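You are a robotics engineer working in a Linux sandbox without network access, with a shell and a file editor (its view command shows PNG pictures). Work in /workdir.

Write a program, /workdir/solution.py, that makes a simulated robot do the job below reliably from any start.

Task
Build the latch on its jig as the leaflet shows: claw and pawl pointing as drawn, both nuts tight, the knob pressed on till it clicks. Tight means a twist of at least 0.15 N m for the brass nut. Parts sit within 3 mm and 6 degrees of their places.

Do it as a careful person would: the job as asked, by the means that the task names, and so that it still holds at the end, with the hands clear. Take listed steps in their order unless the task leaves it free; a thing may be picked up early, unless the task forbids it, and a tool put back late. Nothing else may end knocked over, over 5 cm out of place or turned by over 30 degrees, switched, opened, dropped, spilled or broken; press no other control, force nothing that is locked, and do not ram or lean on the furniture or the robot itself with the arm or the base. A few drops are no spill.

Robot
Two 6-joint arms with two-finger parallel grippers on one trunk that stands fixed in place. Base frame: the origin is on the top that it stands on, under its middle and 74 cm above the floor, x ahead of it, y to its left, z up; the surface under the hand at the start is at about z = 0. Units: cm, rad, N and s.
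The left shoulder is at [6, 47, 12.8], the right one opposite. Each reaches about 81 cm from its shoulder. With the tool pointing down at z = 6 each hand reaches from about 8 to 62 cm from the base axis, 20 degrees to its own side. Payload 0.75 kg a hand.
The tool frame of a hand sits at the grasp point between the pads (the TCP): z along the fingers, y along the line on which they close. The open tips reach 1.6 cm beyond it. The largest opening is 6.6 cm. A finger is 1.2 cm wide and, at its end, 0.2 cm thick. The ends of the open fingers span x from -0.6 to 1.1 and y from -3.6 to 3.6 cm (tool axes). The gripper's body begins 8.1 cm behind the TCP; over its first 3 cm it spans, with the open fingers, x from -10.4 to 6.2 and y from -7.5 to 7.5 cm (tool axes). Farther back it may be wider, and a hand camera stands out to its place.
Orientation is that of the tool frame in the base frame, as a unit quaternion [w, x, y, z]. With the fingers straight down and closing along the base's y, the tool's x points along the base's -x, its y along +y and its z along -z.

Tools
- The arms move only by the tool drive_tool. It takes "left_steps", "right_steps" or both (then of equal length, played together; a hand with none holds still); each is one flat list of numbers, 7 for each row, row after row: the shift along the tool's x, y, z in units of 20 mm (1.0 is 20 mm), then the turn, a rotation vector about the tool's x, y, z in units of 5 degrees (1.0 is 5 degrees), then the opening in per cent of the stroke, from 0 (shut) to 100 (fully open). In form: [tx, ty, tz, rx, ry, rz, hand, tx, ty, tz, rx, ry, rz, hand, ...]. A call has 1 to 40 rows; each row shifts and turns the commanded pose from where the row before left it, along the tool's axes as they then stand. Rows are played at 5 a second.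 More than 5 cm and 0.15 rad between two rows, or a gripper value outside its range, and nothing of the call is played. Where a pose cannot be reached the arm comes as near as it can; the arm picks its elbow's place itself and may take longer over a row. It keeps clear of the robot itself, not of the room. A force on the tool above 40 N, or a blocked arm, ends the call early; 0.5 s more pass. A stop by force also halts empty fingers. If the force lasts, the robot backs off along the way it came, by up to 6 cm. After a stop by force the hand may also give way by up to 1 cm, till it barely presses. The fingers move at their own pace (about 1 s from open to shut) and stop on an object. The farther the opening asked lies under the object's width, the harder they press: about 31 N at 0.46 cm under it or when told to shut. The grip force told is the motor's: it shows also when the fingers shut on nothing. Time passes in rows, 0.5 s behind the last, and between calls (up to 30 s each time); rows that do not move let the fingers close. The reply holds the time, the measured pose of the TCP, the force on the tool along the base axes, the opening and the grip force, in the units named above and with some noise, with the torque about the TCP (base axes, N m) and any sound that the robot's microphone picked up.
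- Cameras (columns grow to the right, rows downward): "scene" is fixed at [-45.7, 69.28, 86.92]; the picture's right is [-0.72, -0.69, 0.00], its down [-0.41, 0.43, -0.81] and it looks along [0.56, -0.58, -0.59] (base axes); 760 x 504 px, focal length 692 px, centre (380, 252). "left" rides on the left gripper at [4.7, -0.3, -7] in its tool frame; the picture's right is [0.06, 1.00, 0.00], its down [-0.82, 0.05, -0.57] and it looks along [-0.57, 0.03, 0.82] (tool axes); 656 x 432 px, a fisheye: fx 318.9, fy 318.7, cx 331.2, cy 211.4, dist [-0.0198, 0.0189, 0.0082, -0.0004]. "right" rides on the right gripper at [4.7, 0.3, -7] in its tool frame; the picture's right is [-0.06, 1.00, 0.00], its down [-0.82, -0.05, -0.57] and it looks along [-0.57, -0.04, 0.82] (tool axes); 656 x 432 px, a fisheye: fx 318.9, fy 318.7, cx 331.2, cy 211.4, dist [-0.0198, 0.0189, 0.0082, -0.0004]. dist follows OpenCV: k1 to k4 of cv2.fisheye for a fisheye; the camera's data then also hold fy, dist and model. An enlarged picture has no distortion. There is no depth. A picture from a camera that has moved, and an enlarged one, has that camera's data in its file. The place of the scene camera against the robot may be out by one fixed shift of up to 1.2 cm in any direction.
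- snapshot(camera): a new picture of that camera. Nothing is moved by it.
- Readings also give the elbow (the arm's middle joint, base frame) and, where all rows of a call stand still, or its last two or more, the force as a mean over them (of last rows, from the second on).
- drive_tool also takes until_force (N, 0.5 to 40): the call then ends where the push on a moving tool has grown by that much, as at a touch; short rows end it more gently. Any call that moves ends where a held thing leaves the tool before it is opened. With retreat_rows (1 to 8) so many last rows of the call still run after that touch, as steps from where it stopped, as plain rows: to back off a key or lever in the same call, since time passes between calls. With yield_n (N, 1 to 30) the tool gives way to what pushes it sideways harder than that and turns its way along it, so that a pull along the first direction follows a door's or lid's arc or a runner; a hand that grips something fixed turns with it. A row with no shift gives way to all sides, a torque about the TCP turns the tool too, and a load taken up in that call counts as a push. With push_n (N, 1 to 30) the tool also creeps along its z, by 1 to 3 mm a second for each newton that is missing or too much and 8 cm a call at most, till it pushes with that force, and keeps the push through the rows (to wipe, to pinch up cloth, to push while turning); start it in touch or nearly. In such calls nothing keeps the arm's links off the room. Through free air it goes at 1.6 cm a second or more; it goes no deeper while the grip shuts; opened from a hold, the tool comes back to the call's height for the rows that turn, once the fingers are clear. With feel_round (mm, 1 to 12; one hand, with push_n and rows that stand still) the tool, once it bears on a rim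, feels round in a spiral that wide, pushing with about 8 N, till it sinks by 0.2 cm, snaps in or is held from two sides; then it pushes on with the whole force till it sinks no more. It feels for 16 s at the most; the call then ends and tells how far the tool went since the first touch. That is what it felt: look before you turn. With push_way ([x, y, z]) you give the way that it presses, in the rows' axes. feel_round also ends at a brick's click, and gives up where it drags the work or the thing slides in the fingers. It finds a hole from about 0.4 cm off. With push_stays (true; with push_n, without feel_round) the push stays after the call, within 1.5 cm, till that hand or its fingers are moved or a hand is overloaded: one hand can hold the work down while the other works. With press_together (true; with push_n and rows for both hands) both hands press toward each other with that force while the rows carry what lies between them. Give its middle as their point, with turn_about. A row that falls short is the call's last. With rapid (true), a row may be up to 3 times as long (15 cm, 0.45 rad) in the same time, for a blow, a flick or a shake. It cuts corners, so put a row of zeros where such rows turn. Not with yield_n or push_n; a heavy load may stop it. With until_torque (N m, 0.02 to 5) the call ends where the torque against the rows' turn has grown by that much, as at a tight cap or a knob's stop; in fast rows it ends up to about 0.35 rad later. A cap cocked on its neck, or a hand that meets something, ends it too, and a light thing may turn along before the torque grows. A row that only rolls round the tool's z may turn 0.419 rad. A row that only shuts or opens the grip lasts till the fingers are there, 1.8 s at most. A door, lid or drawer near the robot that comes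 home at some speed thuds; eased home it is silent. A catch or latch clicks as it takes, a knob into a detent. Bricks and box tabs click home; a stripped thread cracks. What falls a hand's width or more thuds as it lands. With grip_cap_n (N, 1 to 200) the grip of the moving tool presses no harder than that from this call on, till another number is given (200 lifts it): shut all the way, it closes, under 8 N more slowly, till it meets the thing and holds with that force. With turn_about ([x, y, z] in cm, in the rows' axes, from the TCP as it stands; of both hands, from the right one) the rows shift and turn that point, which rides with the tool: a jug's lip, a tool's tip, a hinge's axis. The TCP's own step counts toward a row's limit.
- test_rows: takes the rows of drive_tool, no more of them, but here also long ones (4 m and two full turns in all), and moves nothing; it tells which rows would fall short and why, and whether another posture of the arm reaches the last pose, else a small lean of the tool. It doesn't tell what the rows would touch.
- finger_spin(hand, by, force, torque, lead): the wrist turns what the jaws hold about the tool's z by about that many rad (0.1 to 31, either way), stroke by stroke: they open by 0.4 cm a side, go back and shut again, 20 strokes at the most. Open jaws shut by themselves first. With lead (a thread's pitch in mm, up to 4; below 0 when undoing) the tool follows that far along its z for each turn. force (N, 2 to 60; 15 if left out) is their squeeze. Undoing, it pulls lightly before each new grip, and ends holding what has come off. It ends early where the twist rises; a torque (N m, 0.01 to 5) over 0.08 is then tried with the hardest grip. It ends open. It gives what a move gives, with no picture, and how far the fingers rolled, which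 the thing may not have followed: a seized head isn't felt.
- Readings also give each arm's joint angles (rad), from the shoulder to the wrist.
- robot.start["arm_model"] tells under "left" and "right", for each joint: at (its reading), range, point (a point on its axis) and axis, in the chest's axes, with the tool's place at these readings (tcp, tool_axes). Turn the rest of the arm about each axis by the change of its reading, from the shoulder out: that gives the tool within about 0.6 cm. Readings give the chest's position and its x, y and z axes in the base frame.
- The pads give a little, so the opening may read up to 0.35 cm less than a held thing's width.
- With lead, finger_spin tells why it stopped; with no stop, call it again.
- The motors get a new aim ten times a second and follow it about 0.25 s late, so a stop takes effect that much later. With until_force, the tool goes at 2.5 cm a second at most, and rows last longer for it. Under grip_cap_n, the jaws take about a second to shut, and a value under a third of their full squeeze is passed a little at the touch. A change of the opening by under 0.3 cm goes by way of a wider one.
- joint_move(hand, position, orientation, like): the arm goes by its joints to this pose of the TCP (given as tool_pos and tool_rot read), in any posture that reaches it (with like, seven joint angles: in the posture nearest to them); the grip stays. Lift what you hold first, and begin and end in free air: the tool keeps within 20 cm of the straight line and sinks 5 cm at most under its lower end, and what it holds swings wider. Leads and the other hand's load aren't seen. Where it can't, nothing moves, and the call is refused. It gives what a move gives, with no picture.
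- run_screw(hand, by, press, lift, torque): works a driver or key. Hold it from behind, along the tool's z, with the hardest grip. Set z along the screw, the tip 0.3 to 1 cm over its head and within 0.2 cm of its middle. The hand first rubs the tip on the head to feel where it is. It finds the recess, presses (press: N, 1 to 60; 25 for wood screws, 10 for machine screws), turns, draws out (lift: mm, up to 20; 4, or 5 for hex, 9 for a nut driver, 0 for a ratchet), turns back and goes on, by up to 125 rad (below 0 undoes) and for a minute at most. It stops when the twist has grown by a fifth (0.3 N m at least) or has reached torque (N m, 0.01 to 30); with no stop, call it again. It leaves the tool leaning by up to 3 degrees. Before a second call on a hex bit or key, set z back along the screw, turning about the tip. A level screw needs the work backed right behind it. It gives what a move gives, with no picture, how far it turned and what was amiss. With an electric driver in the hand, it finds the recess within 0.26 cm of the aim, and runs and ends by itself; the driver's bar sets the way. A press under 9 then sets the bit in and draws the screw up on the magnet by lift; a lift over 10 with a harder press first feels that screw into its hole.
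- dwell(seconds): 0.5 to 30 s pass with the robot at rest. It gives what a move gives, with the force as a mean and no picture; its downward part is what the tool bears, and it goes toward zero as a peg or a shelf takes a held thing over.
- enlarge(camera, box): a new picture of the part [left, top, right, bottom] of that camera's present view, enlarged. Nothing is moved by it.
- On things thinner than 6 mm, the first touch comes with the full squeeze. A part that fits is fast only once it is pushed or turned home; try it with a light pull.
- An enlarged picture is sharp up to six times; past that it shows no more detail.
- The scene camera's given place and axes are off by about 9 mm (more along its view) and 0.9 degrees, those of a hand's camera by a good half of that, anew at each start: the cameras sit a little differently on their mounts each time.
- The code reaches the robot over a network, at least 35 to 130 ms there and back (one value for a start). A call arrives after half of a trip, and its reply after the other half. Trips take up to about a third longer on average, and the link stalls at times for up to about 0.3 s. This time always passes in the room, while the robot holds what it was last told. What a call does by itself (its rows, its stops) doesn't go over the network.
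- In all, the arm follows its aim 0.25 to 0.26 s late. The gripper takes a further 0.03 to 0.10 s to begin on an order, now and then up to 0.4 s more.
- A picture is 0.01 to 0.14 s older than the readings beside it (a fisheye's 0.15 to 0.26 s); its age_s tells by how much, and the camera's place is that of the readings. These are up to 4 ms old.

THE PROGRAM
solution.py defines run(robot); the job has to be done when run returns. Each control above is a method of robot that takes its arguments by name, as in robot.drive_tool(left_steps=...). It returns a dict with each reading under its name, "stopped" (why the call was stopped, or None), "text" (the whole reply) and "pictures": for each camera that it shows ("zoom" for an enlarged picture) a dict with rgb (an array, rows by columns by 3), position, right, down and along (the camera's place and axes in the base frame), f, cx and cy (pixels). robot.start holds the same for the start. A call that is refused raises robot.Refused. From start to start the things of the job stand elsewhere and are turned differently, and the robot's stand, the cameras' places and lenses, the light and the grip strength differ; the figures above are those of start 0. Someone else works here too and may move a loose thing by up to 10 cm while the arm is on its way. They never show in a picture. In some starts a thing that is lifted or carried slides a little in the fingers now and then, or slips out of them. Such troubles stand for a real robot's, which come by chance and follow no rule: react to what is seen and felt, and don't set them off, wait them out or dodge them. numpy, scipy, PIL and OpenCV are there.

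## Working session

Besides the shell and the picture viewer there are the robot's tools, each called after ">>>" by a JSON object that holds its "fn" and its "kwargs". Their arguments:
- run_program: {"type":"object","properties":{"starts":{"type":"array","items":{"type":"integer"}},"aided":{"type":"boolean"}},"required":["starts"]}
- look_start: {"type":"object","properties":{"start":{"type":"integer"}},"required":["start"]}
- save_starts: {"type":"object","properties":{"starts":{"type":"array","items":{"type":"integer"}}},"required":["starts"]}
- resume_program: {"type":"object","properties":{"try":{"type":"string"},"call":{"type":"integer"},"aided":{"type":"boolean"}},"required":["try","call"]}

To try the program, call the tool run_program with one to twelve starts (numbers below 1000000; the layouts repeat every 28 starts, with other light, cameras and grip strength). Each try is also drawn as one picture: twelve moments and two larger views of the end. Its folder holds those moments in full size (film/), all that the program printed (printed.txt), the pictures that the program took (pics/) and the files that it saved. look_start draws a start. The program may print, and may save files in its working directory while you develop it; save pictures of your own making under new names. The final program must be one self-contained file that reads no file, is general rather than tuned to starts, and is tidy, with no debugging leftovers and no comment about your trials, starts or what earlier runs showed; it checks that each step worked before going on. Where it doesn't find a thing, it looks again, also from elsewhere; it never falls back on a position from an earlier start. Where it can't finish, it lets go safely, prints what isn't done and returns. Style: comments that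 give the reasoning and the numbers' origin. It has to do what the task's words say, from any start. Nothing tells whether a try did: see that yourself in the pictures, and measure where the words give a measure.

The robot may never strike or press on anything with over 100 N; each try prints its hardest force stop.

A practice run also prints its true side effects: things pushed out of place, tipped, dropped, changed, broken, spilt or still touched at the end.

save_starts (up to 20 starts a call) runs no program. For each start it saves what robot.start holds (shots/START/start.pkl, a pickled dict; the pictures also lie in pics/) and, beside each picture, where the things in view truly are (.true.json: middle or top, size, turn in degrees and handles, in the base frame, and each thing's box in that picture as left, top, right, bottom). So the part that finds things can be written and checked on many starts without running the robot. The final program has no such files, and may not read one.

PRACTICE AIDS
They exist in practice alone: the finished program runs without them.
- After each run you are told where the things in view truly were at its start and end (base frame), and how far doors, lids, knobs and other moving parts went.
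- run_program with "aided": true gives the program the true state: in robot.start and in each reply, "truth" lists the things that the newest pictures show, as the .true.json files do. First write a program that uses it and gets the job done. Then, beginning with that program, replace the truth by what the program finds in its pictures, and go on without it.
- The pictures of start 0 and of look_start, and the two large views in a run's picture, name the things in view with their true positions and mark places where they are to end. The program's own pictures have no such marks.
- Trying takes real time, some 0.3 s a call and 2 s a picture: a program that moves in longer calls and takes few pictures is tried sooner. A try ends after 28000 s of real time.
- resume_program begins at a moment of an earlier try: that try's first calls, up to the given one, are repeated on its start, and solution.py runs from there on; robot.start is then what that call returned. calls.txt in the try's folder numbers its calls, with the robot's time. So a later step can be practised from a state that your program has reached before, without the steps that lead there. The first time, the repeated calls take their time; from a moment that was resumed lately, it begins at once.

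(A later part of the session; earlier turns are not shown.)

View /workdir/view/a.png

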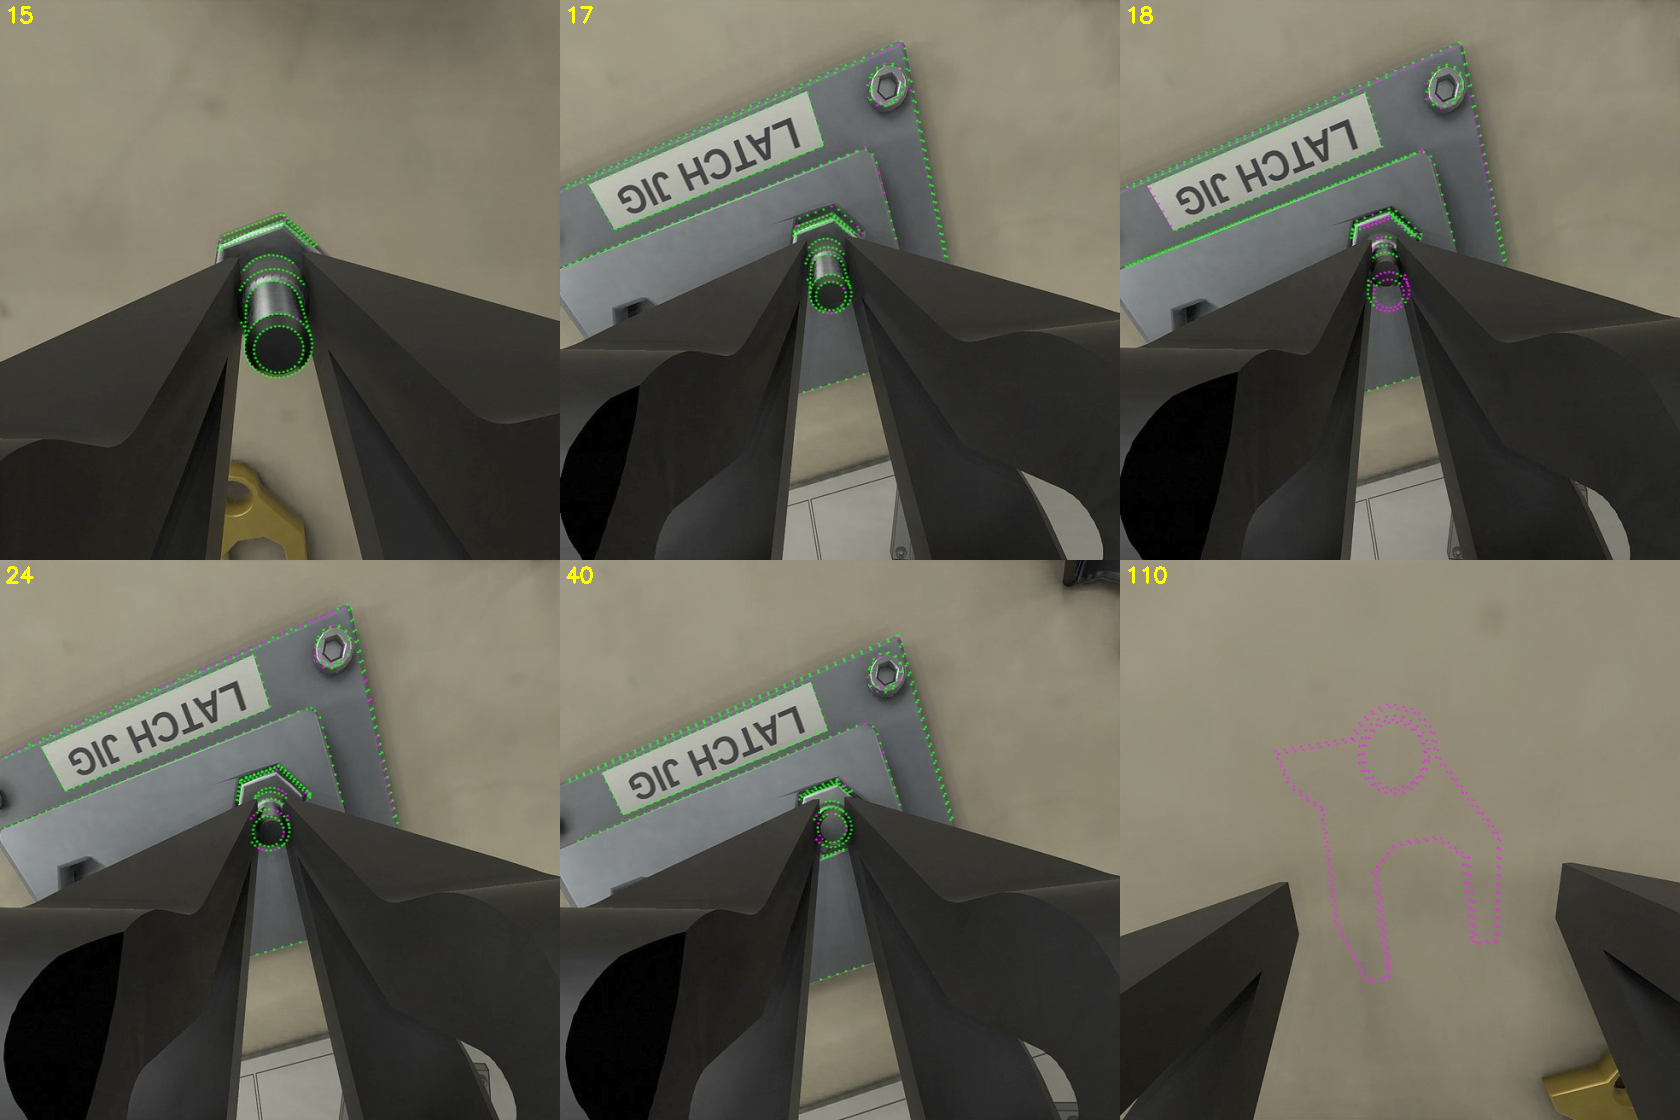

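```bash
cd /workdir; ls; wc -l src/*.py dev/*.py; cat mk.sh; cat src/a_geom.py src/b_shapes.py
```

```text
__pycache__
dev
mk.sh
old
pics
runs
shots
solution.py
src
start0
view
   205 src/a_geom.py
   101 src/b_shapes.py
   276 src/c_view.py
   258 src/d_arm.py
   126 src/e_filter.py
   141 src/f_room.py
   194 src/g_find.py
   119 src/h_plan.py
    98 src/i_hands.py
   145 src/j_job.py
    10 dev/a1.py
    18 dev/an1.py
    21 dev/an2.py
    33 dev/an3.py
    17 dev/an4.py
    19 dev/an5.py
    12 dev/an6.py
     9 dev/an7.py
    49 dev/ba.py
    10 dev/ba1.py
    11 dev/ba2.py
    27 dev/ba3.py
    13 dev/ba4.py
    58 dev/ba5.py
    54 dev/base0.py
    66 dev/exp2.py
    41 dev/exp3.py
    29 dev/exp4.py
    10 dev/exp5.py
    12 dev/exp6.py
    21 dev/exp7.py
    26 dev/exp8.py
     7 dev/f1.py
    12 dev/f2.py
    59 dev/f3.py
    16 dev/lf.py
    81 dev/log.py
    20 dev/m1.py
    12 dev/mv.py
    16 dev/rect.py
    15 dev/sv.py
    11 dev/t1.py
    24 dev/t2.py
    31 dev/t3.py
    35 dev/t4.py
    17 dev/t5.py
     7 dev/t6.py
    28 dev/t7.py
    19 dev/t8.py
     9 dev/u.py
    20 dev/vis.py
  2668 total
#!/bin/bash
# usage: mk.sh [extra files]; builds solution.py
cd /workdir; cat src/[a-z]_*.py "$@" > solution.py; python3 -m py_compile solution.py && wc -l solution.py
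import itertools
import math
from typing import NamedTuple

import cv2
import numpy as np
from scipy.linalg import block_diag
from scipy.spatial.distance import cdist
from scipy.spatial.transform import Rotation


# ----------------------------------------------------------------------------------------------
# Poses. Lengths are in mm, poses are 4 x 4 matrices, and angles are in degrees unless noted.
# ----------------------------------------------------------------------------------------------
UP = np.array([0.0, 0.0, 1.0])


def pose(p=(0, 0, 0), R=None):
    T = np.eye(4)
    T[:3, 3] = p
    if R is not None:
        T[:3, :3] = R
    return T


def turn(axis, degrees):
    i, j = {'x': (1, 2), 'y': (2, 0), 'z': (0, 1)}[axis]
    T = np.eye(4)
    T[i, i] = T[j, j] = math.cos(math.radians(degrees))
    T[j, i] = math.sin(math.radians(degrees))
    T[i, j] = -T[j, i]
    return T


def shift(x, y, z):
    return pose((x, y, z))


def inv(T):
    return pose(-T[:3, :3].T @ T[:3, 3], T[:3, :3].T)


def apply(T, points):
    return np.asarray(points, float) @ T[:3, :3].T + T[:3, 3]


def twist(T):
    """The shift (mm) and the rotation vector (rad) of a pose."""
    return np.r_[T[:3, 3], Rotation.from_matrix(T[:3, :3]).as_rotvec()]


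def untwist(v):
    return pose(v[:3], Rotation.from_rotvec(v[3:]).as_matrix())


def blend(A, B, mm, degrees=3.0):
    """Poses on the straight way from A (left out) to B, in steps of at most that size."""
    way = twist(inv(A) @ B)
    count = max(math.ceil(np.linalg.norm(way[:3]) / mm), math.ceil(np.degrees(np.linalg.norm(way[3:])) / degrees), 1)
    return [A @ untwist(way * (i + 1) / count) for i in range(count)]


def raised(T, mm):
    return shift(0, 0, mm) @ T


def unit(v):
    return v / (np.linalg.norm(v, axis=-1, keepdims=True) + 1e-12)


def cross(a, b):
    a, b = np.asarray(a), np.asarray(b)
    return a[..., [1, 2, 0]] * b[..., [2, 0, 1]] - a[..., [2, 0, 1]] * b[..., [1, 2, 0]]


def yaw_of(T):
    return np.degrees(np.arctan2(T[1, 0] - T[0, 1], T[0, 0] + T[1, 1]))


def tilt_of(T):
    return np.degrees(np.arccos(np.clip(T[2, 2], -1, 1)))


def wrap(angle, period=360.0):
    return (angle + period / 2) % period - period / 2


def adjoint(T):
    """Carries a small twist from the frame T into the frame that T is given in."""
    R, p = T[:3, :3], T[:3, 3]
    return np.block([[R, cross(p, R.T).T], [np.zeros((3, 3)), R]])


# ----------------------------------------------------------------------------------------------
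# Shapes: stacks of rings, kept as edges (to be found in pictures) and triangles (which hide them).
# ----------------------------------------------------------------------------------------------
class Shape:
    def __init__(self, edges, sides, weight, triangles, normals):
        self.edges = edges          # (n, 2, 3) end points
        self.sides = sides          # (n, 2, 3) normals of the two faces that meet there
        self.weight = weight        # (n, 2) trust in the edge as an outline and as a crease
        self.triangles = triangles  # (m, 3, 3)
        self.normals = normals      # (m, 3) outward; a triangle wound against it is a hole

    def __add__(self, other):
        return Shape(*(np.concatenate(pair) for pair in zip(vars(self).values(), vars(other).values())))

    def at(self, T):
        R = T[:3, :3]
        return Shape(apply(T, self.edges), self.sides @ R.T, self.weight,
                     apply(T, self.triangles), self.normals @ R.T)

    def trusted(self, factor):
        return Shape(self.edges, self.sides, self.weight * factor, self.triangles, self.normals)

    def corners(self):
        return self.edges.reshape(-1, 3)

    def middle(self):
        return (self.corners().min(0) + self.corners().max(0)) / 2

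    def radius(self):
        return np.linalg.norm(self.corners() - self.middle(), axis=1).max()

    def dots(self, spacing):
        """Points along the edges, about so far apart."""
        counts = (np.linalg.norm(self.edges[:, 1] - self.edges[:, 0], axis=1) / spacing).astype(int) + 2
        points = np.concatenate([np.linspace(a, b, n) for (a, b), n in zip(self.edges, counts)])
        return points[np.unique(np.round(points / spacing), axis=0, return_index=True)[1]]


def loft(outlines, heights, crease=0.3):
    """The solid through outlines of equally many corners, lowest first; clockwise ones make a hole."""
    ring = np.array([np.c_[o, np.full(len(o), z)] for o, z in zip(outlines, heights)], float)
    ahead = np.roll(ring, -1, axis=1)
    wall = unit(cross(ahead[1:] - ring[:-1], ring[1:] - ahead[:-1]))
    lid = np.broadcast_to(UP, (1,) + ring.shape[1:])
    faces = np.concatenate([-lid, wall, lid])

    def join(*columns):
        return np.stack(columns, axis=2).reshape(-1, len(columns), 3)

    edges = np.concatenate([join(ring, ahead), join(ring[:-1], ring[1:])])
    sides = np.concatenate([join(faces[:-1], faces[1:]), join(np.roll(wall, 1, axis=1), wall)])
    sharp = (sides[:, 0] * sides[:, 1]).sum(1) < 0.85
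    ends, next_ends = ring[[0, -1]], ahead[[0, -1]]
    triangles = np.concatenate([
        join(ring[:-1], ahead[:-1], ahead[1:]), join(ring[:-1], ahead[1:], ring[1:]),
        join(ends[:1] * UP, next_ends[:1], ends[:1]), join(ends[1:] * UP, ends[1:], next_ends[1:])])
    normals = np.concatenate([wall, wall, -lid, lid]).reshape(-1, 3)
    return Shape(edges, sides, np.c_[np.ones(len(edges)), crease * sharp], triangles, normals)


def inset(outline, by):
    along = unit(np.roll(outline, -1, axis=0) - outline)
    left = along[:, ::-1] * [-1, 1]
    before = np.roll(left, 1, axis=0)
    return outline + by * (left + before) / (1 + (left * before).sum(1, keepdims=True))


def plate(outline, z0, z1, bevel=0.0, holes=(), crease=0.3):
    shape = None
    for o in [np.array(outline, float)] + [h[::-1] for h in holes]:
        if bevel:
            part = loft([inset(o, bevel), o, o, inset(o, bevel)], [z0, z0 + bevel, z1 - bevel, z1], crease)
        else:
            part = loft([o, o], [z0, z1], crease)
        shape = part if shape is None else shape + part
    return shape


def circle(x, y, radius, corners=24, first=0.0):
    a = np.radians(first) + np.arange(corners) * 2 * np.pi / corners
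    return np.c_[x + radius * np.cos(a), y + radius * np.sin(a)]


def box(x0, x1, y0, y1):
    return np.array([(x0, y0), (x1, y0), (x1, y1), (x0, y1)], float)


def turned(profile, x=0.0, y=0.0, corners=32, bore=False, crease=0.3):
    """A solid of revolution (or a bore) from (radius, height) pairs."""
    return loft([circle(x, y, r, corners)[::-1 if bore else 1] for r, _ in profile], [z for _, z in profile], crease)


def hidden(points, shape):
    """Which points are covered by the shape; both are given in the camera's frame."""
    corners = shape.triangles.reshape(-1, 3)
    if not len(points) or corners[:, 2].min() > points[:, 2].max():
        return np.zeros(len(points), bool)
    if corners[:, 2].min() > 1:
        rays, own = points[:, :2] / points[:, 2:], corners[:, :2] / corners[:, 2:]
        if (rays.min(0) > own.max(0)).any() or (rays.max(0) < own.min(0)).any():
            return np.zeros(len(points), bool)
    a, b, c = shape.triangles.transpose(1, 0, 2)
    depth = (shape.normals * a).sum(1)
    front = depth < 0
    a, b, c, normals, depth = a[front], b[front], c[front], shape.normals[front], depth[front]
    winding = np.sign((cross(b - a, c - a) * normals).sum(1)).astype(np.float32)
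    # The points are drawn 0.4 mm towards the camera, so that their own faces do not hide them.
    p = (points - 0.4 * unit(points)).astype(np.float32)
    hit = p @ normals.T.astype(np.float32) < depth - 0.05
    for u, v in ((a, b), (b, c), (c, a)):
        hit &= p @ (cross(u, v) * winding[:, None]).T.astype(np.float32) < 0
    return hit @ winding > 0.5


# ----------------------------------------------------------------------------------------------
# The things of the job. The sizes were measured in hand-camera pictures from several sides.
# Every part is drawn as it lies in the leaflet's view from above: x to the right, y to the back.
# ----------------------------------------------------------------------------------------------
PIVOTS = np.array([(-34.05, -3.5), (34.05, 3.5)])  # the pawl's bolt and the claw's bolt
POCKET_FLOOR, JIG_TOP = 22.0, 30.4
HEAD, SHOULDER, BOLT_LENGTH = 8.0, 19.7, 37.0
SHEET, LEVER, STRAP = 2.9, 8.4, 4.0  # thickness of the bracket, of pawl and claw, of the strap
PIN, PIN_TOP = (-18.4, 28.3), 20.2
NUT_HEIGHT, KNOB_HEIGHT = 15.6, 26.0
FLANGE = shift(0, 53.6, 0) @ turn('x', 66.3)  # x along the flange, y up its outer face, z into it
REST_HEIGHT = 12.0
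TIP = 14.5  # how far the fingers' ends lie beyond the TCP


def jig_shape():
    corners = ((51.2, -21.6, -90), (51.2, 42.4, 0), (-51.2, 42.4, 90), (-51.2, -21.6, 180))
    top = np.concatenate([circle(x, y, 3.7, 12, first)[:4] for x, y, first in corners])
    base = plate(box(-74.7, 74.7, -49.2, 49.9), -0.2, 10.7, 0.9)
    base.weight[base.edges[:, :, 2].max(1) < 2] *= 0.3  # its foot is lost in its own shadow
    shape = base + plate(box(-54.9, 54.9, -25.4, 46.1), 10.7, POCKET_FLOOR).trusted(0.4)
    shape += plate(top, POCKET_FLOOR, JIG_TOP, 0, [circle(x, y, 11.8, 6) for x, y in PIVOTS], crease=0.5)
    shape += plate(box(-43.15, 37.15, -46.8, -30.7), 10.7, 10.71, crease=1.0)  # the label
    for x in (-66.15, 66.15):
        for y in (-39.65, 40.25):
            shape += turned([(5.2, 10.7), (5.2, 14.8), (4.6, 15.4)], x, y, 16).trusted(0.3)
    return shape


def bracket_shape():
    outline = [(-49.6, 52.0), (-46.8, 44.3), (-47.9, 37.4), (-52.9, 32.3), (-59.8, 30.3), (-65.9, 30.3),
               (-65.8, 24.3), (-46.9, -14.4), (-41.9, -18.5), (20.0, -51.4), (26.0, -51.6), (26.9, -48.7),
               (21.9, -40.8), (22.8, -32.6), (30.0, -27.5), (39.0, -30.3), (46.3, -40.6), (52.2, -43.5),
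               (59.0, -41.4), (58.8, -33.5), (30.1, 52.2)]
    holes = [circle(*PIVOTS[0], 6.84), circle(*PIVOTS[1], 5.9), circle(-28.9, 19.5, 3.15, 16),
             circle(-18.8, 4.4, 3.15, 16), circle(50.1, -34.5, 4.1, 16)]
    hook = [(-0.5, 1.2), (13.4, 1.2), (13.4, 11.3), (5.6, 11.3), (5.6, 16.2), (8.1, 16.2), (8.1, 20), (-0.5, 20)]
    return (plate(outline, 0, SHEET, 0.35, holes)
            + plate(box(-49.9, 29.7, 1, 18.9), 0, 2.4, 0.3).at(FLANGE).trusted(0.6)
            + plate(hook, 0, 2.3, 0.3).at(shift(42.5, 8.6, 0) @ turn('z', 107.5) @ turn('x', 102)).trusted(0.3))


def pawl_shape():
    outline = [(-25.4, 22.3), (-10.7, -1.2), (-8.3, -6.7), (-3.6, -10.0), (2.2, -10.4), (45.3, -2.1),
               (45.0, 3.7), (7.3, 11.1), (-11.2, 33.3), (-19.2, 37.2), (-26.9, 31.3)]
    return (plate(outline, 0, LEVER, 0.55, [circle(0, 0, 5.8)], crease=0.6)
            + turned([(2.95, LEVER), (2.95, PIN_TOP - 0.9), (2.05, PIN_TOP)], *PIN, corners=20, crease=0.6))


def claw_shape():
    outline = [(-20, -2), (-15, -7), (-17, -29), (-13, -43), (-8, -43), (-7, -20), (-2, -15.5), (6, -15.5),
               (11, -20), (11, -38), (15.9, -38), (18, -17), (8.1, -1.5), (7.6, 3.1), (4.9, 6.6), (0.6, 8.2),
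               (-2.9, 7.5), (-5.7, 5.7), (-6.9, 4), (-21, 4)]
    return plate(outline, 0, LEVER, 0.55, [circle(0, 0, 5.8)])


def strap_shape():
    half = np.linalg.norm(PIVOTS[1])
    outline = np.r_[circle(half, 0, 9.5, 12, -90)[:7], circle(-half, 0, 9.5, 12, 90)[:7]]
    return plate(outline, 0, STRAP, 0.55, [circle(-half, 0, 4.5), circle(half, 0, 4.5)])


def rest_shape(length):
    """Two bars and the low link between them, on which the bracket or the strap lies ready."""
    return (plate(box(-30, -20, -length / 2, length / 2), 0, REST_HEIGHT, 0.4)
            + plate(box(20, 30, -length / 2, length / 2), 0, REST_HEIGHT, 0.4)
            + plate(box(-20, 20, -5, 5), 0, 6, 0.4).trusted(0.3))


def leaflet_shape():
    """The board, leaning back from the middle of its foot. The unseen ribs make its face an obstacle."""
    ribs = [plate(box(-200, 200, y, y + 27), -1.5, -1).trusted(0) for y in range(27, 270, 54)]
    return sum(ribs, plate(box(-210, 210, 0, 297), -2, 0, crease=1.0)).at(shift(0, 0, 4) @ turn('x', 61.5))


def fingers_shape(opening, slack=0.0):
    """Both fingers in the tool's frame, each grown by slack. Only their wedges are true to size."""
    wedge = [(-26, -15.85, 16.95, 3.95, 19.0), (TIP, -1.2, 8.8, -0.15, 1.55)]  # z, x from, to, y from, to
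    root = [(-62, -18, 22, 7.5, 27), (-54, -24, 29, 7, 27), (-46, -23, 30, 6, 26), (-38, -20, 21, 5.2, 23), wedge[0]]
    fingers = []
    for side, (levels, trust) in itertools.product((1, -1), ((wedge, 1), (root, 0))):
        outlines = [box(x0 - slack, x1 + slack, *sorted(side * (opening / 2 + y) for y in (y0 - slack, y1 + slack)))
                    for _, x0, x1, y0, y1 in levels]
        fingers.append(loft(outlines, [level[0] + slack for level in levels], 0.5).trusted(trust))
    shape = sum(fingers[1:], fingers[0])
    shape.weight[shape.edges[:, :, 2].max(1) < -20] = 0
    return shape


SHAPES = {
    'leaflet': leaflet_shape(), 'bracket rest': rest_shape(60), 'strap rest': rest_shape(40),
    'jig': jig_shape(), 'bracket': bracket_shape(), 'pawl': pawl_shape(), 'claw': claw_shape(), 'strap': strap_shape(),
    'bolt': plate(circle(0, 0, 10.97, 6), 0, HEAD, 0.55, crease=0.6) + turned(
        [(5.38, HEAD), (5.38, SHOULDER - 1.35), (3.97, SHOULDER), (3.97, BOLT_LENGTH - 1.1), (2.87, BOLT_LENGTH)],
        crease=0.6),
    'nut': turned([(9.2, 0), (10.05, 0.95), (10.05, NUT_HEIGHT - 0.95), (9.2, NUT_HEIGHT)], crease=0.5) + turned(
        [(5.0, 0), (4.3, 0.7), (4.3, NUT_HEIGHT - 0.7), (5.0, NUT_HEIGHT)], bore=True, crease=0.5),
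    'knob': turned([(7.2, 0), (7.8, 0.6), (7.8, 14), (9, 18.2), (9, 23), (6.85, KNOB_HEIGHT)]),
}
```

```bash
cd /workdir; cat src/c_view.py src/e_filter.py
```

```text
# ----------------------------------------------------------------------------------------------
# Pictures, and fitting the shapes' edges to them.
# ----------------------------------------------------------------------------------------------
class Body:
    """A shape at a pose."""

    def __init__(self, shape, T):
        self.shape, self.T = shape, T


class View:
    """A pinhole picture; T is the camera's pose (x right, y down, z along the view)."""

    def __init__(self, picture):
        self.T = self.told = camera_pose(picture)
        self.rgb = np.asarray(picture['rgb'])[..., :3]
        self.size = np.array(self.rgb.shape[1::-1])
        self.f = float(picture['f'])
        self.centre = np.array([picture['cx'], picture['cy']]) - 0.5
        self.cache = {}

    def pixels(self, points):
        """Where points of the camera's frame appear."""
        return self.f * points[..., :2] / np.maximum(points[..., 2:], 1e-3) + self.centre

    def project(self, points):
        return self.pixels(apply(inv(self.T), points))

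    def on_level(self, pixels, height=0.0):
        """Where the rays through these pixels meet the level of that height."""
        rays = np.insert((pixels - self.centre) / self.f, 2, 1.0, axis=-1) @ self.T[:3, :3].T
        return self.T[:3, 3] + rays * (height - self.T[2, 3]) / np.minimum(rays[..., 2:], -1e-3)

    def scale(self, point):
        """Pixels per mm at that point."""
        return self.f / max(apply(inv(self.T), point)[2], 10.0)

    def inside(self, pixels, margin=3):
        return ((pixels > margin) & (pixels < self.size - 1 - margin)).all(-1)

    def sample(self, pixels, blur):
        if blur not in self.cache:
            self.cache[blur] = cv2.GaussianBlur(self.rgb.astype(np.float32), (0, 0), blur)
        grid = pixels.reshape(len(pixels), -1, 2).astype(np.float32)
        colours = cv2.remap(self.cache[blur], grid, None, cv2.INTER_LINEAR, borderMode=cv2.BORDER_REPLICATE)
        return colours.reshape(pixels.shape[:-1] + (3,))

    def edge_maps(self, cell):
        """For each of 8 directions, how clear an edge each cell of the picture holds (0 to 1)."""
        if 'edges' not in self.cache:
            image = cv2.GaussianBlur(self.rgb.astype(np.float32), (0, 0), 0.9)
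            fine = image - cv2.GaussianBlur(image, (0, 0), 3.0)
            gx, gy = cv2.Sobel(fine, -1, 1, 0) / 8, cv2.Sobel(fine, -1, 0, 1) / 8
            xx, yy, xy = (cv2.blur((a * b).sum(2), (3, 3)) for a, b in ((gx, gx), (gy, gy), (gx, gy)))
            power = np.hypot(xx - yy, 2 * xy)
            strength, angle = power / (power + (1 + 0.015 * image.mean(2)) ** 2), np.arctan2(2 * xy, xx - yy)
            self.cache['edges'] = [strength * np.clip(2 * np.cos(angle - k * math.pi / 4) - 1, 0, 1) for k in range(8)]
        if ('edges', cell) not in self.cache:
            pooled = [cv2.dilate(m, np.ones((cell, cell), np.uint8))[cell // 2::cell, cell // 2::cell]
                      for m in self.cache['edges']]
            maps = np.array([cv2.GaussianBlur(m, (0, 0), 0.7) for m in pooled])
            self.cache['edges', cell] = maps - 0.5 * maps.mean(0)  # clutter has edges in all directions
        return self.cache['edges', cell]

    def colours(self):
        """Masks of the four colours of the job's things, told from the table's by ratios, which shadows keep."""
        if 'colours' not in self.cache:
            red, green, blue = np.log(cv2.GaussianBlur(self.rgb.astype(np.float32), (0, 0), 1.0) + 10).transpose(2, 0, 1)
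            warm, yellow = red - blue, green - (red + blue) / 2
            # The table is the warmest of the large, bright faces. Against it, steel and black paint read
            # about -0.22, the strap -1.1, brass +0.65 and the knob +0.9 with a yellow of -0.5.
            plain = (green > np.percentile(green, 75) - 0.5) & (np.abs(warm - 0.25) < 0.3)
            warm -= np.percentile(warm[plain], 80) if plain.any() else 0.3
            self.cache['colours'] = {'grey': (warm < -0.125) & (warm > -0.6), 'blue': warm < -0.6,
                                     'brass': (warm > 0.25) & (yellow > -0.1), 'red': (warm > 0.25) & (yellow < -0.2)}
        return self.cache['colours']

    def silhouette(self, body):
        """The pixels that a body covers."""
        shape, mask = body.shape.at(inv(self.T) @ body.T), np.zeros(self.size[::-1], bool)
        corners = self.pixels(shape.corners())
        low, high = (np.clip(v, 0, self.size).astype(int) for v in (corners.min(0), corners.max(0) + 2))
        if (high > low).all():
            step = int(max(high - low) / 130) + 1
            grid = np.mgrid[low[0]:high[0]:step, low[1]:high[1]:step].T + (step - 1) / 2
            far = 5000 * np.insert((grid - self.centre) / self.f, 2, 1.0, axis=2)
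            covered = hidden(far.reshape(-1, 3), shape).reshape(grid.shape[:2]).repeat(step, 0).repeat(step, 1)
            mask[low[1]:high[1], low[0]:high[0]] = covered[:high[1] - low[1], :high[0] - low[0]]
        return mask


def grown(mask, pixels):
    return cv2.distanceTransform((~mask).astype(np.uint8), cv2.DIST_L2, 3) <= pixels


def camera_pose(picture):
    axes = np.array([picture['right'], picture['down'], picture['along']], float).T
    return pose(np.array(picture['position']) * 10, Rotation.from_matrix(axes).as_matrix())


class Trace:
    """Points along the edges of a body that a view should show, where other bodies do not cover them."""

    def __init__(self, view, body, others=(), most=600):
        self.view, self.body = view, body
        shape = body.shape.at(inv(view.T) @ body.T)
        facing = (shape.sides * shape.edges[:, :1]).sum(2) < 0
        weight = np.where(facing[:, 0] != facing[:, 1], shape.weight[:, 0], shape.weight[:, 1] * facing[:, 0])
        ends = view.pixels(shape.edges)
        length = np.linalg.norm(ends[:, 1] - ends[:, 0], axis=1)
        length = np.minimum(length, 3000) * (weight > 0) * (shape.edges[:, :, 2].min(1) > 10)
        total = np.cumsum(length)
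        spacing = max(np.clip(total[-1] / 150, 2, 5), total[-1] / (3 * most))
        marks = np.arange(spacing / 2, total[-1], spacing)
        index = np.searchsorted(total, marks)
        part = (1 - (total[index] - marks) / length[index])[:, None]
        points = shape.edges[index, 0] * (1 - part) + shape.edges[index, 1] * part
        keep = np.flatnonzero(~hidden(points, shape))
        possible = weight[index[keep]].sum()
        keep = keep[view.inside(view.pixels(points[keep]))]
        for other in others:
            if other is not body and len(keep):
                keep = keep[~hidden(points[keep], other.shape.at(inv(view.T) @ other.T))]
        self.shown = weight[index[keep]].sum() / max(possible, 1e-9)
        keep = keep[::len(keep) // most + 1]
        self.weight = weight[index[keep]]
        a, b = body.shape.edges[index[keep]].transpose(1, 0, 2)
        self.points, self.along = a + part[keep] * (b - a), unit(b - a)
        self.scale = view.scale(apply(body.T, body.shape.middle()))

    def place(self):
        """The points' pixels and the edges' normals there, at the body's present pose."""
        T = inv(self.view.T) @ self.body.T
        at = self.view.pixels(apply(T, self.points))
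        along = unit(self.view.pixels(apply(T, self.points + 0.1 * self.along)) - at)
        return at, along[:, ::-1] * [-1, 1]

    def slide(self, reach):
        """The shift in the picture (pixels) that lays the edges best onto it, and its merit."""
        if not len(self.points):
            return np.zeros(2), 0.0
        at, normal = self.place()
        cell = int(np.clip(round(reach / 14), 2, 6))
        n = int(reach / cell) + 1
        if ('padded', cell, n) not in self.view.cache:
            self.view.cache['padded', cell, n] = np.pad(self.view.edge_maps(cell), ((0, 0), (n, n + 1), (n, n + 1)))
        windows = np.lib.stride_tricks.sliding_window_view(
            self.view.cache['padded', cell, n], (2 * n + 1, 2 * n + 1), axis=(1, 2))
        bins = np.round(np.arctan2(normal[:, 1], normal[:, 0]) * 8 / np.pi).astype(int) % 8
        x, y = ((at + 0.5) // cell).astype(int).T
        merit = np.tensordot(self.weight.astype(np.float32), windows[bins, y, x], 1) / (self.weight.sum() + 5)
        away = np.arange(-n, n + 1) / n
        merit *= 1 - 0.1 * (away[:, None] ** 2 + away[None] ** 2)
        row, column = np.unravel_index(merit.argmax(), merit.shape)
        return np.array([column - n, row - n], float) * cell, float(merit.max())

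    def search(self, reach):
        """Find, for each point, the likeliest step in colour across the edge within reach (pixels)."""
        at, self.normal = self.place()
        step = max(0.5, reach / 12)
        offsets = np.arange(-14, 15) * step
        along = self.normal[:, ::-1] * [-1, 1]
        grid = (at[:, None, None] + offsets[None, :, None, None] * self.normal[:, None, None]
                + np.array([-2.0, 0, 2.0])[None, None, :, None] * along[:, None, None])
        colour = self.view.sample(grid, 0.7 if step < 1 else 1.2).mean(2)
        slope = (colour[:, 2:] - colour[:, :-2]) / 2
        # A shadow's soft rim is a wide slope and an edge a narrow one: take the wide part away.
        wide = cv2.blur(slope, (9, 1), borderType=cv2.BORDER_REPLICATE)
        sharp = np.maximum(((slope - wide) * unit(slope)).sum(2), 0) / min(step, 1)
        strength = sharp / (sharp + 2 + 0.03 * colour[:, 1:-1].mean(2))
        peak = (sharp[:, 1:-1] >= sharp[:, :-2]) & (sharp[:, 1:-1] > sharp[:, 2:])
        merit = peak * strength[:, 1:-1] * np.exp(-(offsets[2:-2] / reach) ** 2)
        best = merit.argmax(1) + 1
        rows = np.arange(len(best))
        before, here, after = (sharp[rows, best + k] for k in (-1, 0, 1))
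        fine = np.clip(0.5 * (before - after) / np.minimum(before - 2 * here + after, -1e-6), -0.5, 0.5)
        self.found = at + (offsets[best + 1] + fine * step)[:, None] * self.normal
        self.strength = strength[rows, best] * (merit.max(1) > 0)

    def misses(self):
        return ((self.view.project(apply(self.body.T, self.points)) - self.found) * self.normal).sum(1)

    def pull(self, reach):
        """Normal equations (H, g) for a small twist of the body that would remove the misses."""
        misses = self.misses()
        slopes = np.einsum('ni,nij->nj', self.normal, pixel_slopes(self.view, self.body.T, self.points))
        # An edge is good to half a pixel and 0.12 mm of shape; its points share these errors,
        # so a whole body counts for no more than 25 independent ones.
        error = max(math.hypot(0.5, 0.12 * self.scale), 0.25 * reach)
        weight = self.weight * np.clip(2.5 * self.strength, 0, 1) / (1 + (misses / (1.6 * error)) ** 2) ** 2
        weight *= min(0.3, 25 / self.weight.sum()) / error ** 2
        return slopes.T @ (slopes * weight[:, None]), slopes.T @ (misses * weight)

    def support(self):
        """The share of the points that have a clear edge right under them."""
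        if not len(self.points):
            return 0.0
        good = np.clip(2.5 * self.strength, 0, 1) * (np.abs(self.misses()) < max(1.1, 0.3 * self.scale))
        return float((good * self.weight).sum() / (self.weight.sum() + 2))


def pixel_slopes(view, T, points):
    """How the pixels of a body's points move with a small twist of the body, as (n, 2, 6)."""
    to_camera = inv(view.T) @ T
    p = apply(to_camera, points)
    R = to_camera[:3, :3]
    shifts = view.f / p[:, 2, None, None] * (R[:2] - (p[:, :2] / p[:, 2:])[:, :, None] * R[2])
    return np.concatenate([shifts, cross(points[:, None], shifts)], axis=2)


def likeliest(view, shape, poses, covariance, reach, others=()):
    """Slide each of the poses over the picture; returns them as moved, the best first, with their merits."""
    tried = []
    for T in poses:
        trace = Trace(view, Body(shape, T), others, most=200)
        pixels, merit = trace.slide(reach)
        G = pixel_slopes(view, T, shape.middle()[None])[0][:, :3]
        C = covariance[:3, :3]
        tried.append((merit, T @ shift(*C @ G.T @ np.linalg.solve(G @ C @ G.T + np.eye(2), pixels))))
    return sorted(tried, key=lambda pair: -pair[0])


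def fit(view, body, expected, covariance, others, reach):
    """Pull the body's edges onto the picture, searching less far in each round; returns its trace.

    The body was expected at that pose, with that covariance.
    """
    prior = np.linalg.inv(covariance)
    for i, r in enumerate([r for r in (17, 12, 9, 6, 4, 3, 2.5, 2.5) if r <= reach]):
        if i % 3 == 0:
            trace = Trace(view, body, others)
        if not len(trace.points):
            break
        trace.search(r)
        for _ in range(3):
            H, g = trace.pull(r)
            body.T = body.T @ untwist(np.linalg.solve(H + prior, -g - prior @ twist(inv(expected) @ body.T)))
    return trace


def locate(view, shape, expected, covariance, others=()):
    """Fit a shape that is expected at about this pose. If that is vague, start from several guesses."""
    points = np.vstack([shape.middle(), shape.corners()[::len(shape.corners()) // 30 + 1]])
    G = pixel_slopes(view, expected, points)
    place, form = (math.sqrt(np.einsum('nij,jk,nik->n', g, covariance, g).max()) for g in (G[:1], G - G[0]))
    if place + form < 3.5:
        return fit(view, Body(shape, expected), expected, covariance, others, max(4, 2.6 * (place + form)))
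    # Sliding covers the place in the picture; the guesses cover what is left, in steps of a few pixels.
    gain = covariance @ G[0].T @ np.linalg.inv(G[0] @ covariance @ G[0].T + np.eye(2))
    draws = np.random.default_rng(0).standard_normal((int(min(form ** 1.5, 60)), 6))
    draws = 1.2 * draws @ np.linalg.cholesky(covariance).T @ (np.eye(6) - gain @ G[0]).T
    guesses = [expected] + [expected @ untwist(draw) for draw in draws]
    slid = likeliest(view, shape, guesses, covariance, min(3 * place + 4, 200), others)
    starts = zip([T for _, T in slid[:2] + slid], (6, 6, 12, 12, 17, 17)[:2 + int(form)])
    traces = [fit(view, Body(shape, T), expected, covariance, others, reach) for T, reach in starts]

    def merit(trace):
        return trace.support() - 0.004 * surprise(expected, trace.body.T, covariance)

    best = max(traces, key=merit)
    return max(best, fit(view, Body(shape, best.body.T), expected, covariance, others, 12), key=merit)


def surprise(expected, found, covariance):
    """The squared distance of two poses, in standard deviations."""
    away = twist(inv(expected) @ found)
    return away @ np.linalg.solve(covariance, away)


def spread(T, about, mm, degrees, axes=None):
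    """The covariance of a pose's twist, for errors of a point of the body along the base's or other axes."""
    sigma = np.r_[np.broadcast_to(mm, 3), np.radians(np.broadcast_to(degrees, 3))]
    carry = adjoint(inv(T) @ pose(apply(T, about), axes))
    return carry @ np.diag(sigma ** 2) @ carry.T


# ----------------------------------------------------------------------------------------------
# What is known. The joints' readings are off by degrees, but steadily so: one Kalman filter holds
# these errors together with the poses of all things, and every picture improves them all.
# ----------------------------------------------------------------------------------------------
# Spread of the joints' offsets (rad), of their give (rad per N m) and of a camera on its mount.
ARM_ERRORS = np.r_[np.radians([0.6, 0.7, 0.7, 2.5, 2.0, 2.0]), 1e-6, 0.002, 0.002, 0.002, 0.002, 1e-6,
                   [6.0] * 3, [0.008] * 3]
ARM_DRIFT = np.r_[np.radians([0.03, 0.03, 0.03, 0.1, 0.1, 0.1]), np.zeros(12)]  # from one posture to a far one


class Thing:
    """`local` is its pose on its holder: a hand, another thing, or None for the table."""

    def __init__(self, kind, shape=None):
        self.kind, self.shape = kind, shape or SHAPES[kind]
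        self.dots = self.shape.dots(max(4.0, self.shape.radius() / 12))
        self.holder, self.local = None, np.eye(4)

    @property
    def T(self):
        return self.holder.T @ self.local if self.holder else self.local

    def middle(self):
        return apply(self.T, self.shape.middle())

    def nudge(self, change):
        self.local = self.local @ untwist(change)


class Filter:
    def __init__(self, arms):
        self.rows, self.P = {}, np.zeros((0, 0))
        self.last_seen_from = {arm: arm.q for arm in arms}
        for arm in arms:
            self.reset(arm, np.diag(ARM_ERRORS ** 2))

    def reset(self, entry, covariance):
        if entry not in self.rows:
            self.rows[entry] = slice(len(self.P), len(self.P) + len(covariance))
            self.P = block_diag(self.P, covariance)
        rows = self.rows[entry]
        self.P[rows], self.P[:, rows] = 0, 0
        self.P[rows, rows] = covariance

    def put(self, thing, holder, local, mm, degrees):
        """Say anew where a thing is on its holder, and how well that is known along the holder's axes."""
        thing.holder, thing.local = holder, local
        self.reset(thing, spread(local, thing.shape.middle(), mm, degrees))

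    def loosen(self, thing, mm, degrees, about=None):
        """The thing may have moved on its holder by this much, turning about that point of it."""
        rows = self.rows[thing]
        self.P[rows, rows] += spread(thing.local, thing.shape.middle() if about is None else about, mm, degrees)

    def drift(self, arm, amount):
        rows = self.rows[arm]
        self.P[rows, rows] += np.diag(ARM_DRIFT ** 2) * amount

    def slopes(self, entry):
        """The twist, in the base frame, of a thing or a tool for a unit change of each unknown."""
        J = np.zeros((6, len(self.P)))
        while isinstance(entry, Thing):
            J[:, self.rows[entry]] = adjoint(entry.T)
            entry = entry.holder
        if entry:
            J[:, self.rows[entry]] = np.c_[entry.slopes(), np.zeros((6, 6))]
        return J

    def hand_over(self, thing, holder):
        """The thing stays where it is but goes with another holder from now on."""
        T, F = thing.T, np.eye(len(self.P))
        F[self.rows[thing]] = adjoint(inv(T)) @ (self.slopes(thing) - self.slopes(holder))
        self.P = F @ self.P @ F.T
        thing.holder, thing.local = holder, inv(holder.T) @ T if holder else T

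    def doubt(self, thing, against):
        """The spread (mm) of the thing's middle against another thing or a hand, in its worst direction."""
        J = (adjoint(inv(pose(thing.middle()))) @ (self.slopes(thing) - self.slopes(against)))[:3]
        return math.sqrt(np.linalg.eigvalsh(J @ self.P @ J.T)[-1])

    def begin_view(self, arm, picture):
        self.drift(arm, min(np.abs(arm.q - self.last_seen_from[arm]).sum(), 1.0))
        self.last_seen_from[arm] = arm.q
        view = View(picture)
        view.T = arm.camera(view.told)
        return view

    def expect(self, arm, view, thing):
        """How the thing's pose in the picture depends on the unknowns, and how uncertain it is."""
        camera = self.slopes(arm)
        camera[:, self.rows[arm].stop - 6:self.rows[arm].stop] = adjoint(view.T)
        J = adjoint(inv(thing.T)) @ (self.slopes(thing) - camera)
        # The readings are steady to 0.1 mm. A size is good to as much and half a pixel, which tells on distance.
        ray = thing.middle() - view.T[:3, 3]
        axes = Rotation.align_vectors([ray], [UP])[0].as_matrix()
        along = 0.1 + math.hypot(0.1, 0.5 / view.scale(thing.middle())) * np.linalg.norm(ray) / thing.shape.radius()
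        return J, J @ self.P @ J.T + spread(thing.T, thing.shape.middle(), (0.1, 0.1, along), 0.15, axes)

    def observe(self, arm, view, thing, others=(), least=0.55):
        """Find the thing in the picture. If enough of its edges are there, learn from it and say True."""
        others = [other for other in others if other is not thing]
        J, S = self.expect(arm, view, thing)
        trace = locate(view, thing.shape, thing.T, S, others)
        if trace.support() < least or trace.shown < 0.12 or surprise(thing.T, trace.body.T, S) > 40:
            return False
        # The slopes hold for small changes only, so after a first step the fit is made again from there.
        seen = inv(view.T) @ trace.body.T
        self.correct(self.P @ J.T @ np.linalg.solve(S, twist(inv(thing.T) @ trace.body.T)), arm, view)
        step = twist(inv(thing.T) @ view.T @ seen)
        if np.linalg.norm(step[:3]) > 0.5:
            J, S = self.expect(arm, view, thing)
            trace = fit(view, Body(thing.shape, view.T @ seen), thing.T, S, others, 4)
            self.correct(self.P @ J.T @ np.linalg.solve(S, twist(inv(thing.T) @ trace.body.T)), arm, view)
            seen = inv(view.T) @ trace.body.T
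        trace.body.T = view.T @ seen
        H, PJ = trace.pull(2.5)[0], self.P @ J.T
        self.P -= PJ @ np.linalg.solve(np.eye(6) + H @ S, H) @ PJ.T
        self.P = (self.P + self.P.T) / 2
        return True

    def correct(self, change, arm, view):
        for entry, rows in self.rows.items():
            entry.nudge(change[rows])
        view.T = arm.camera(view.told)
```

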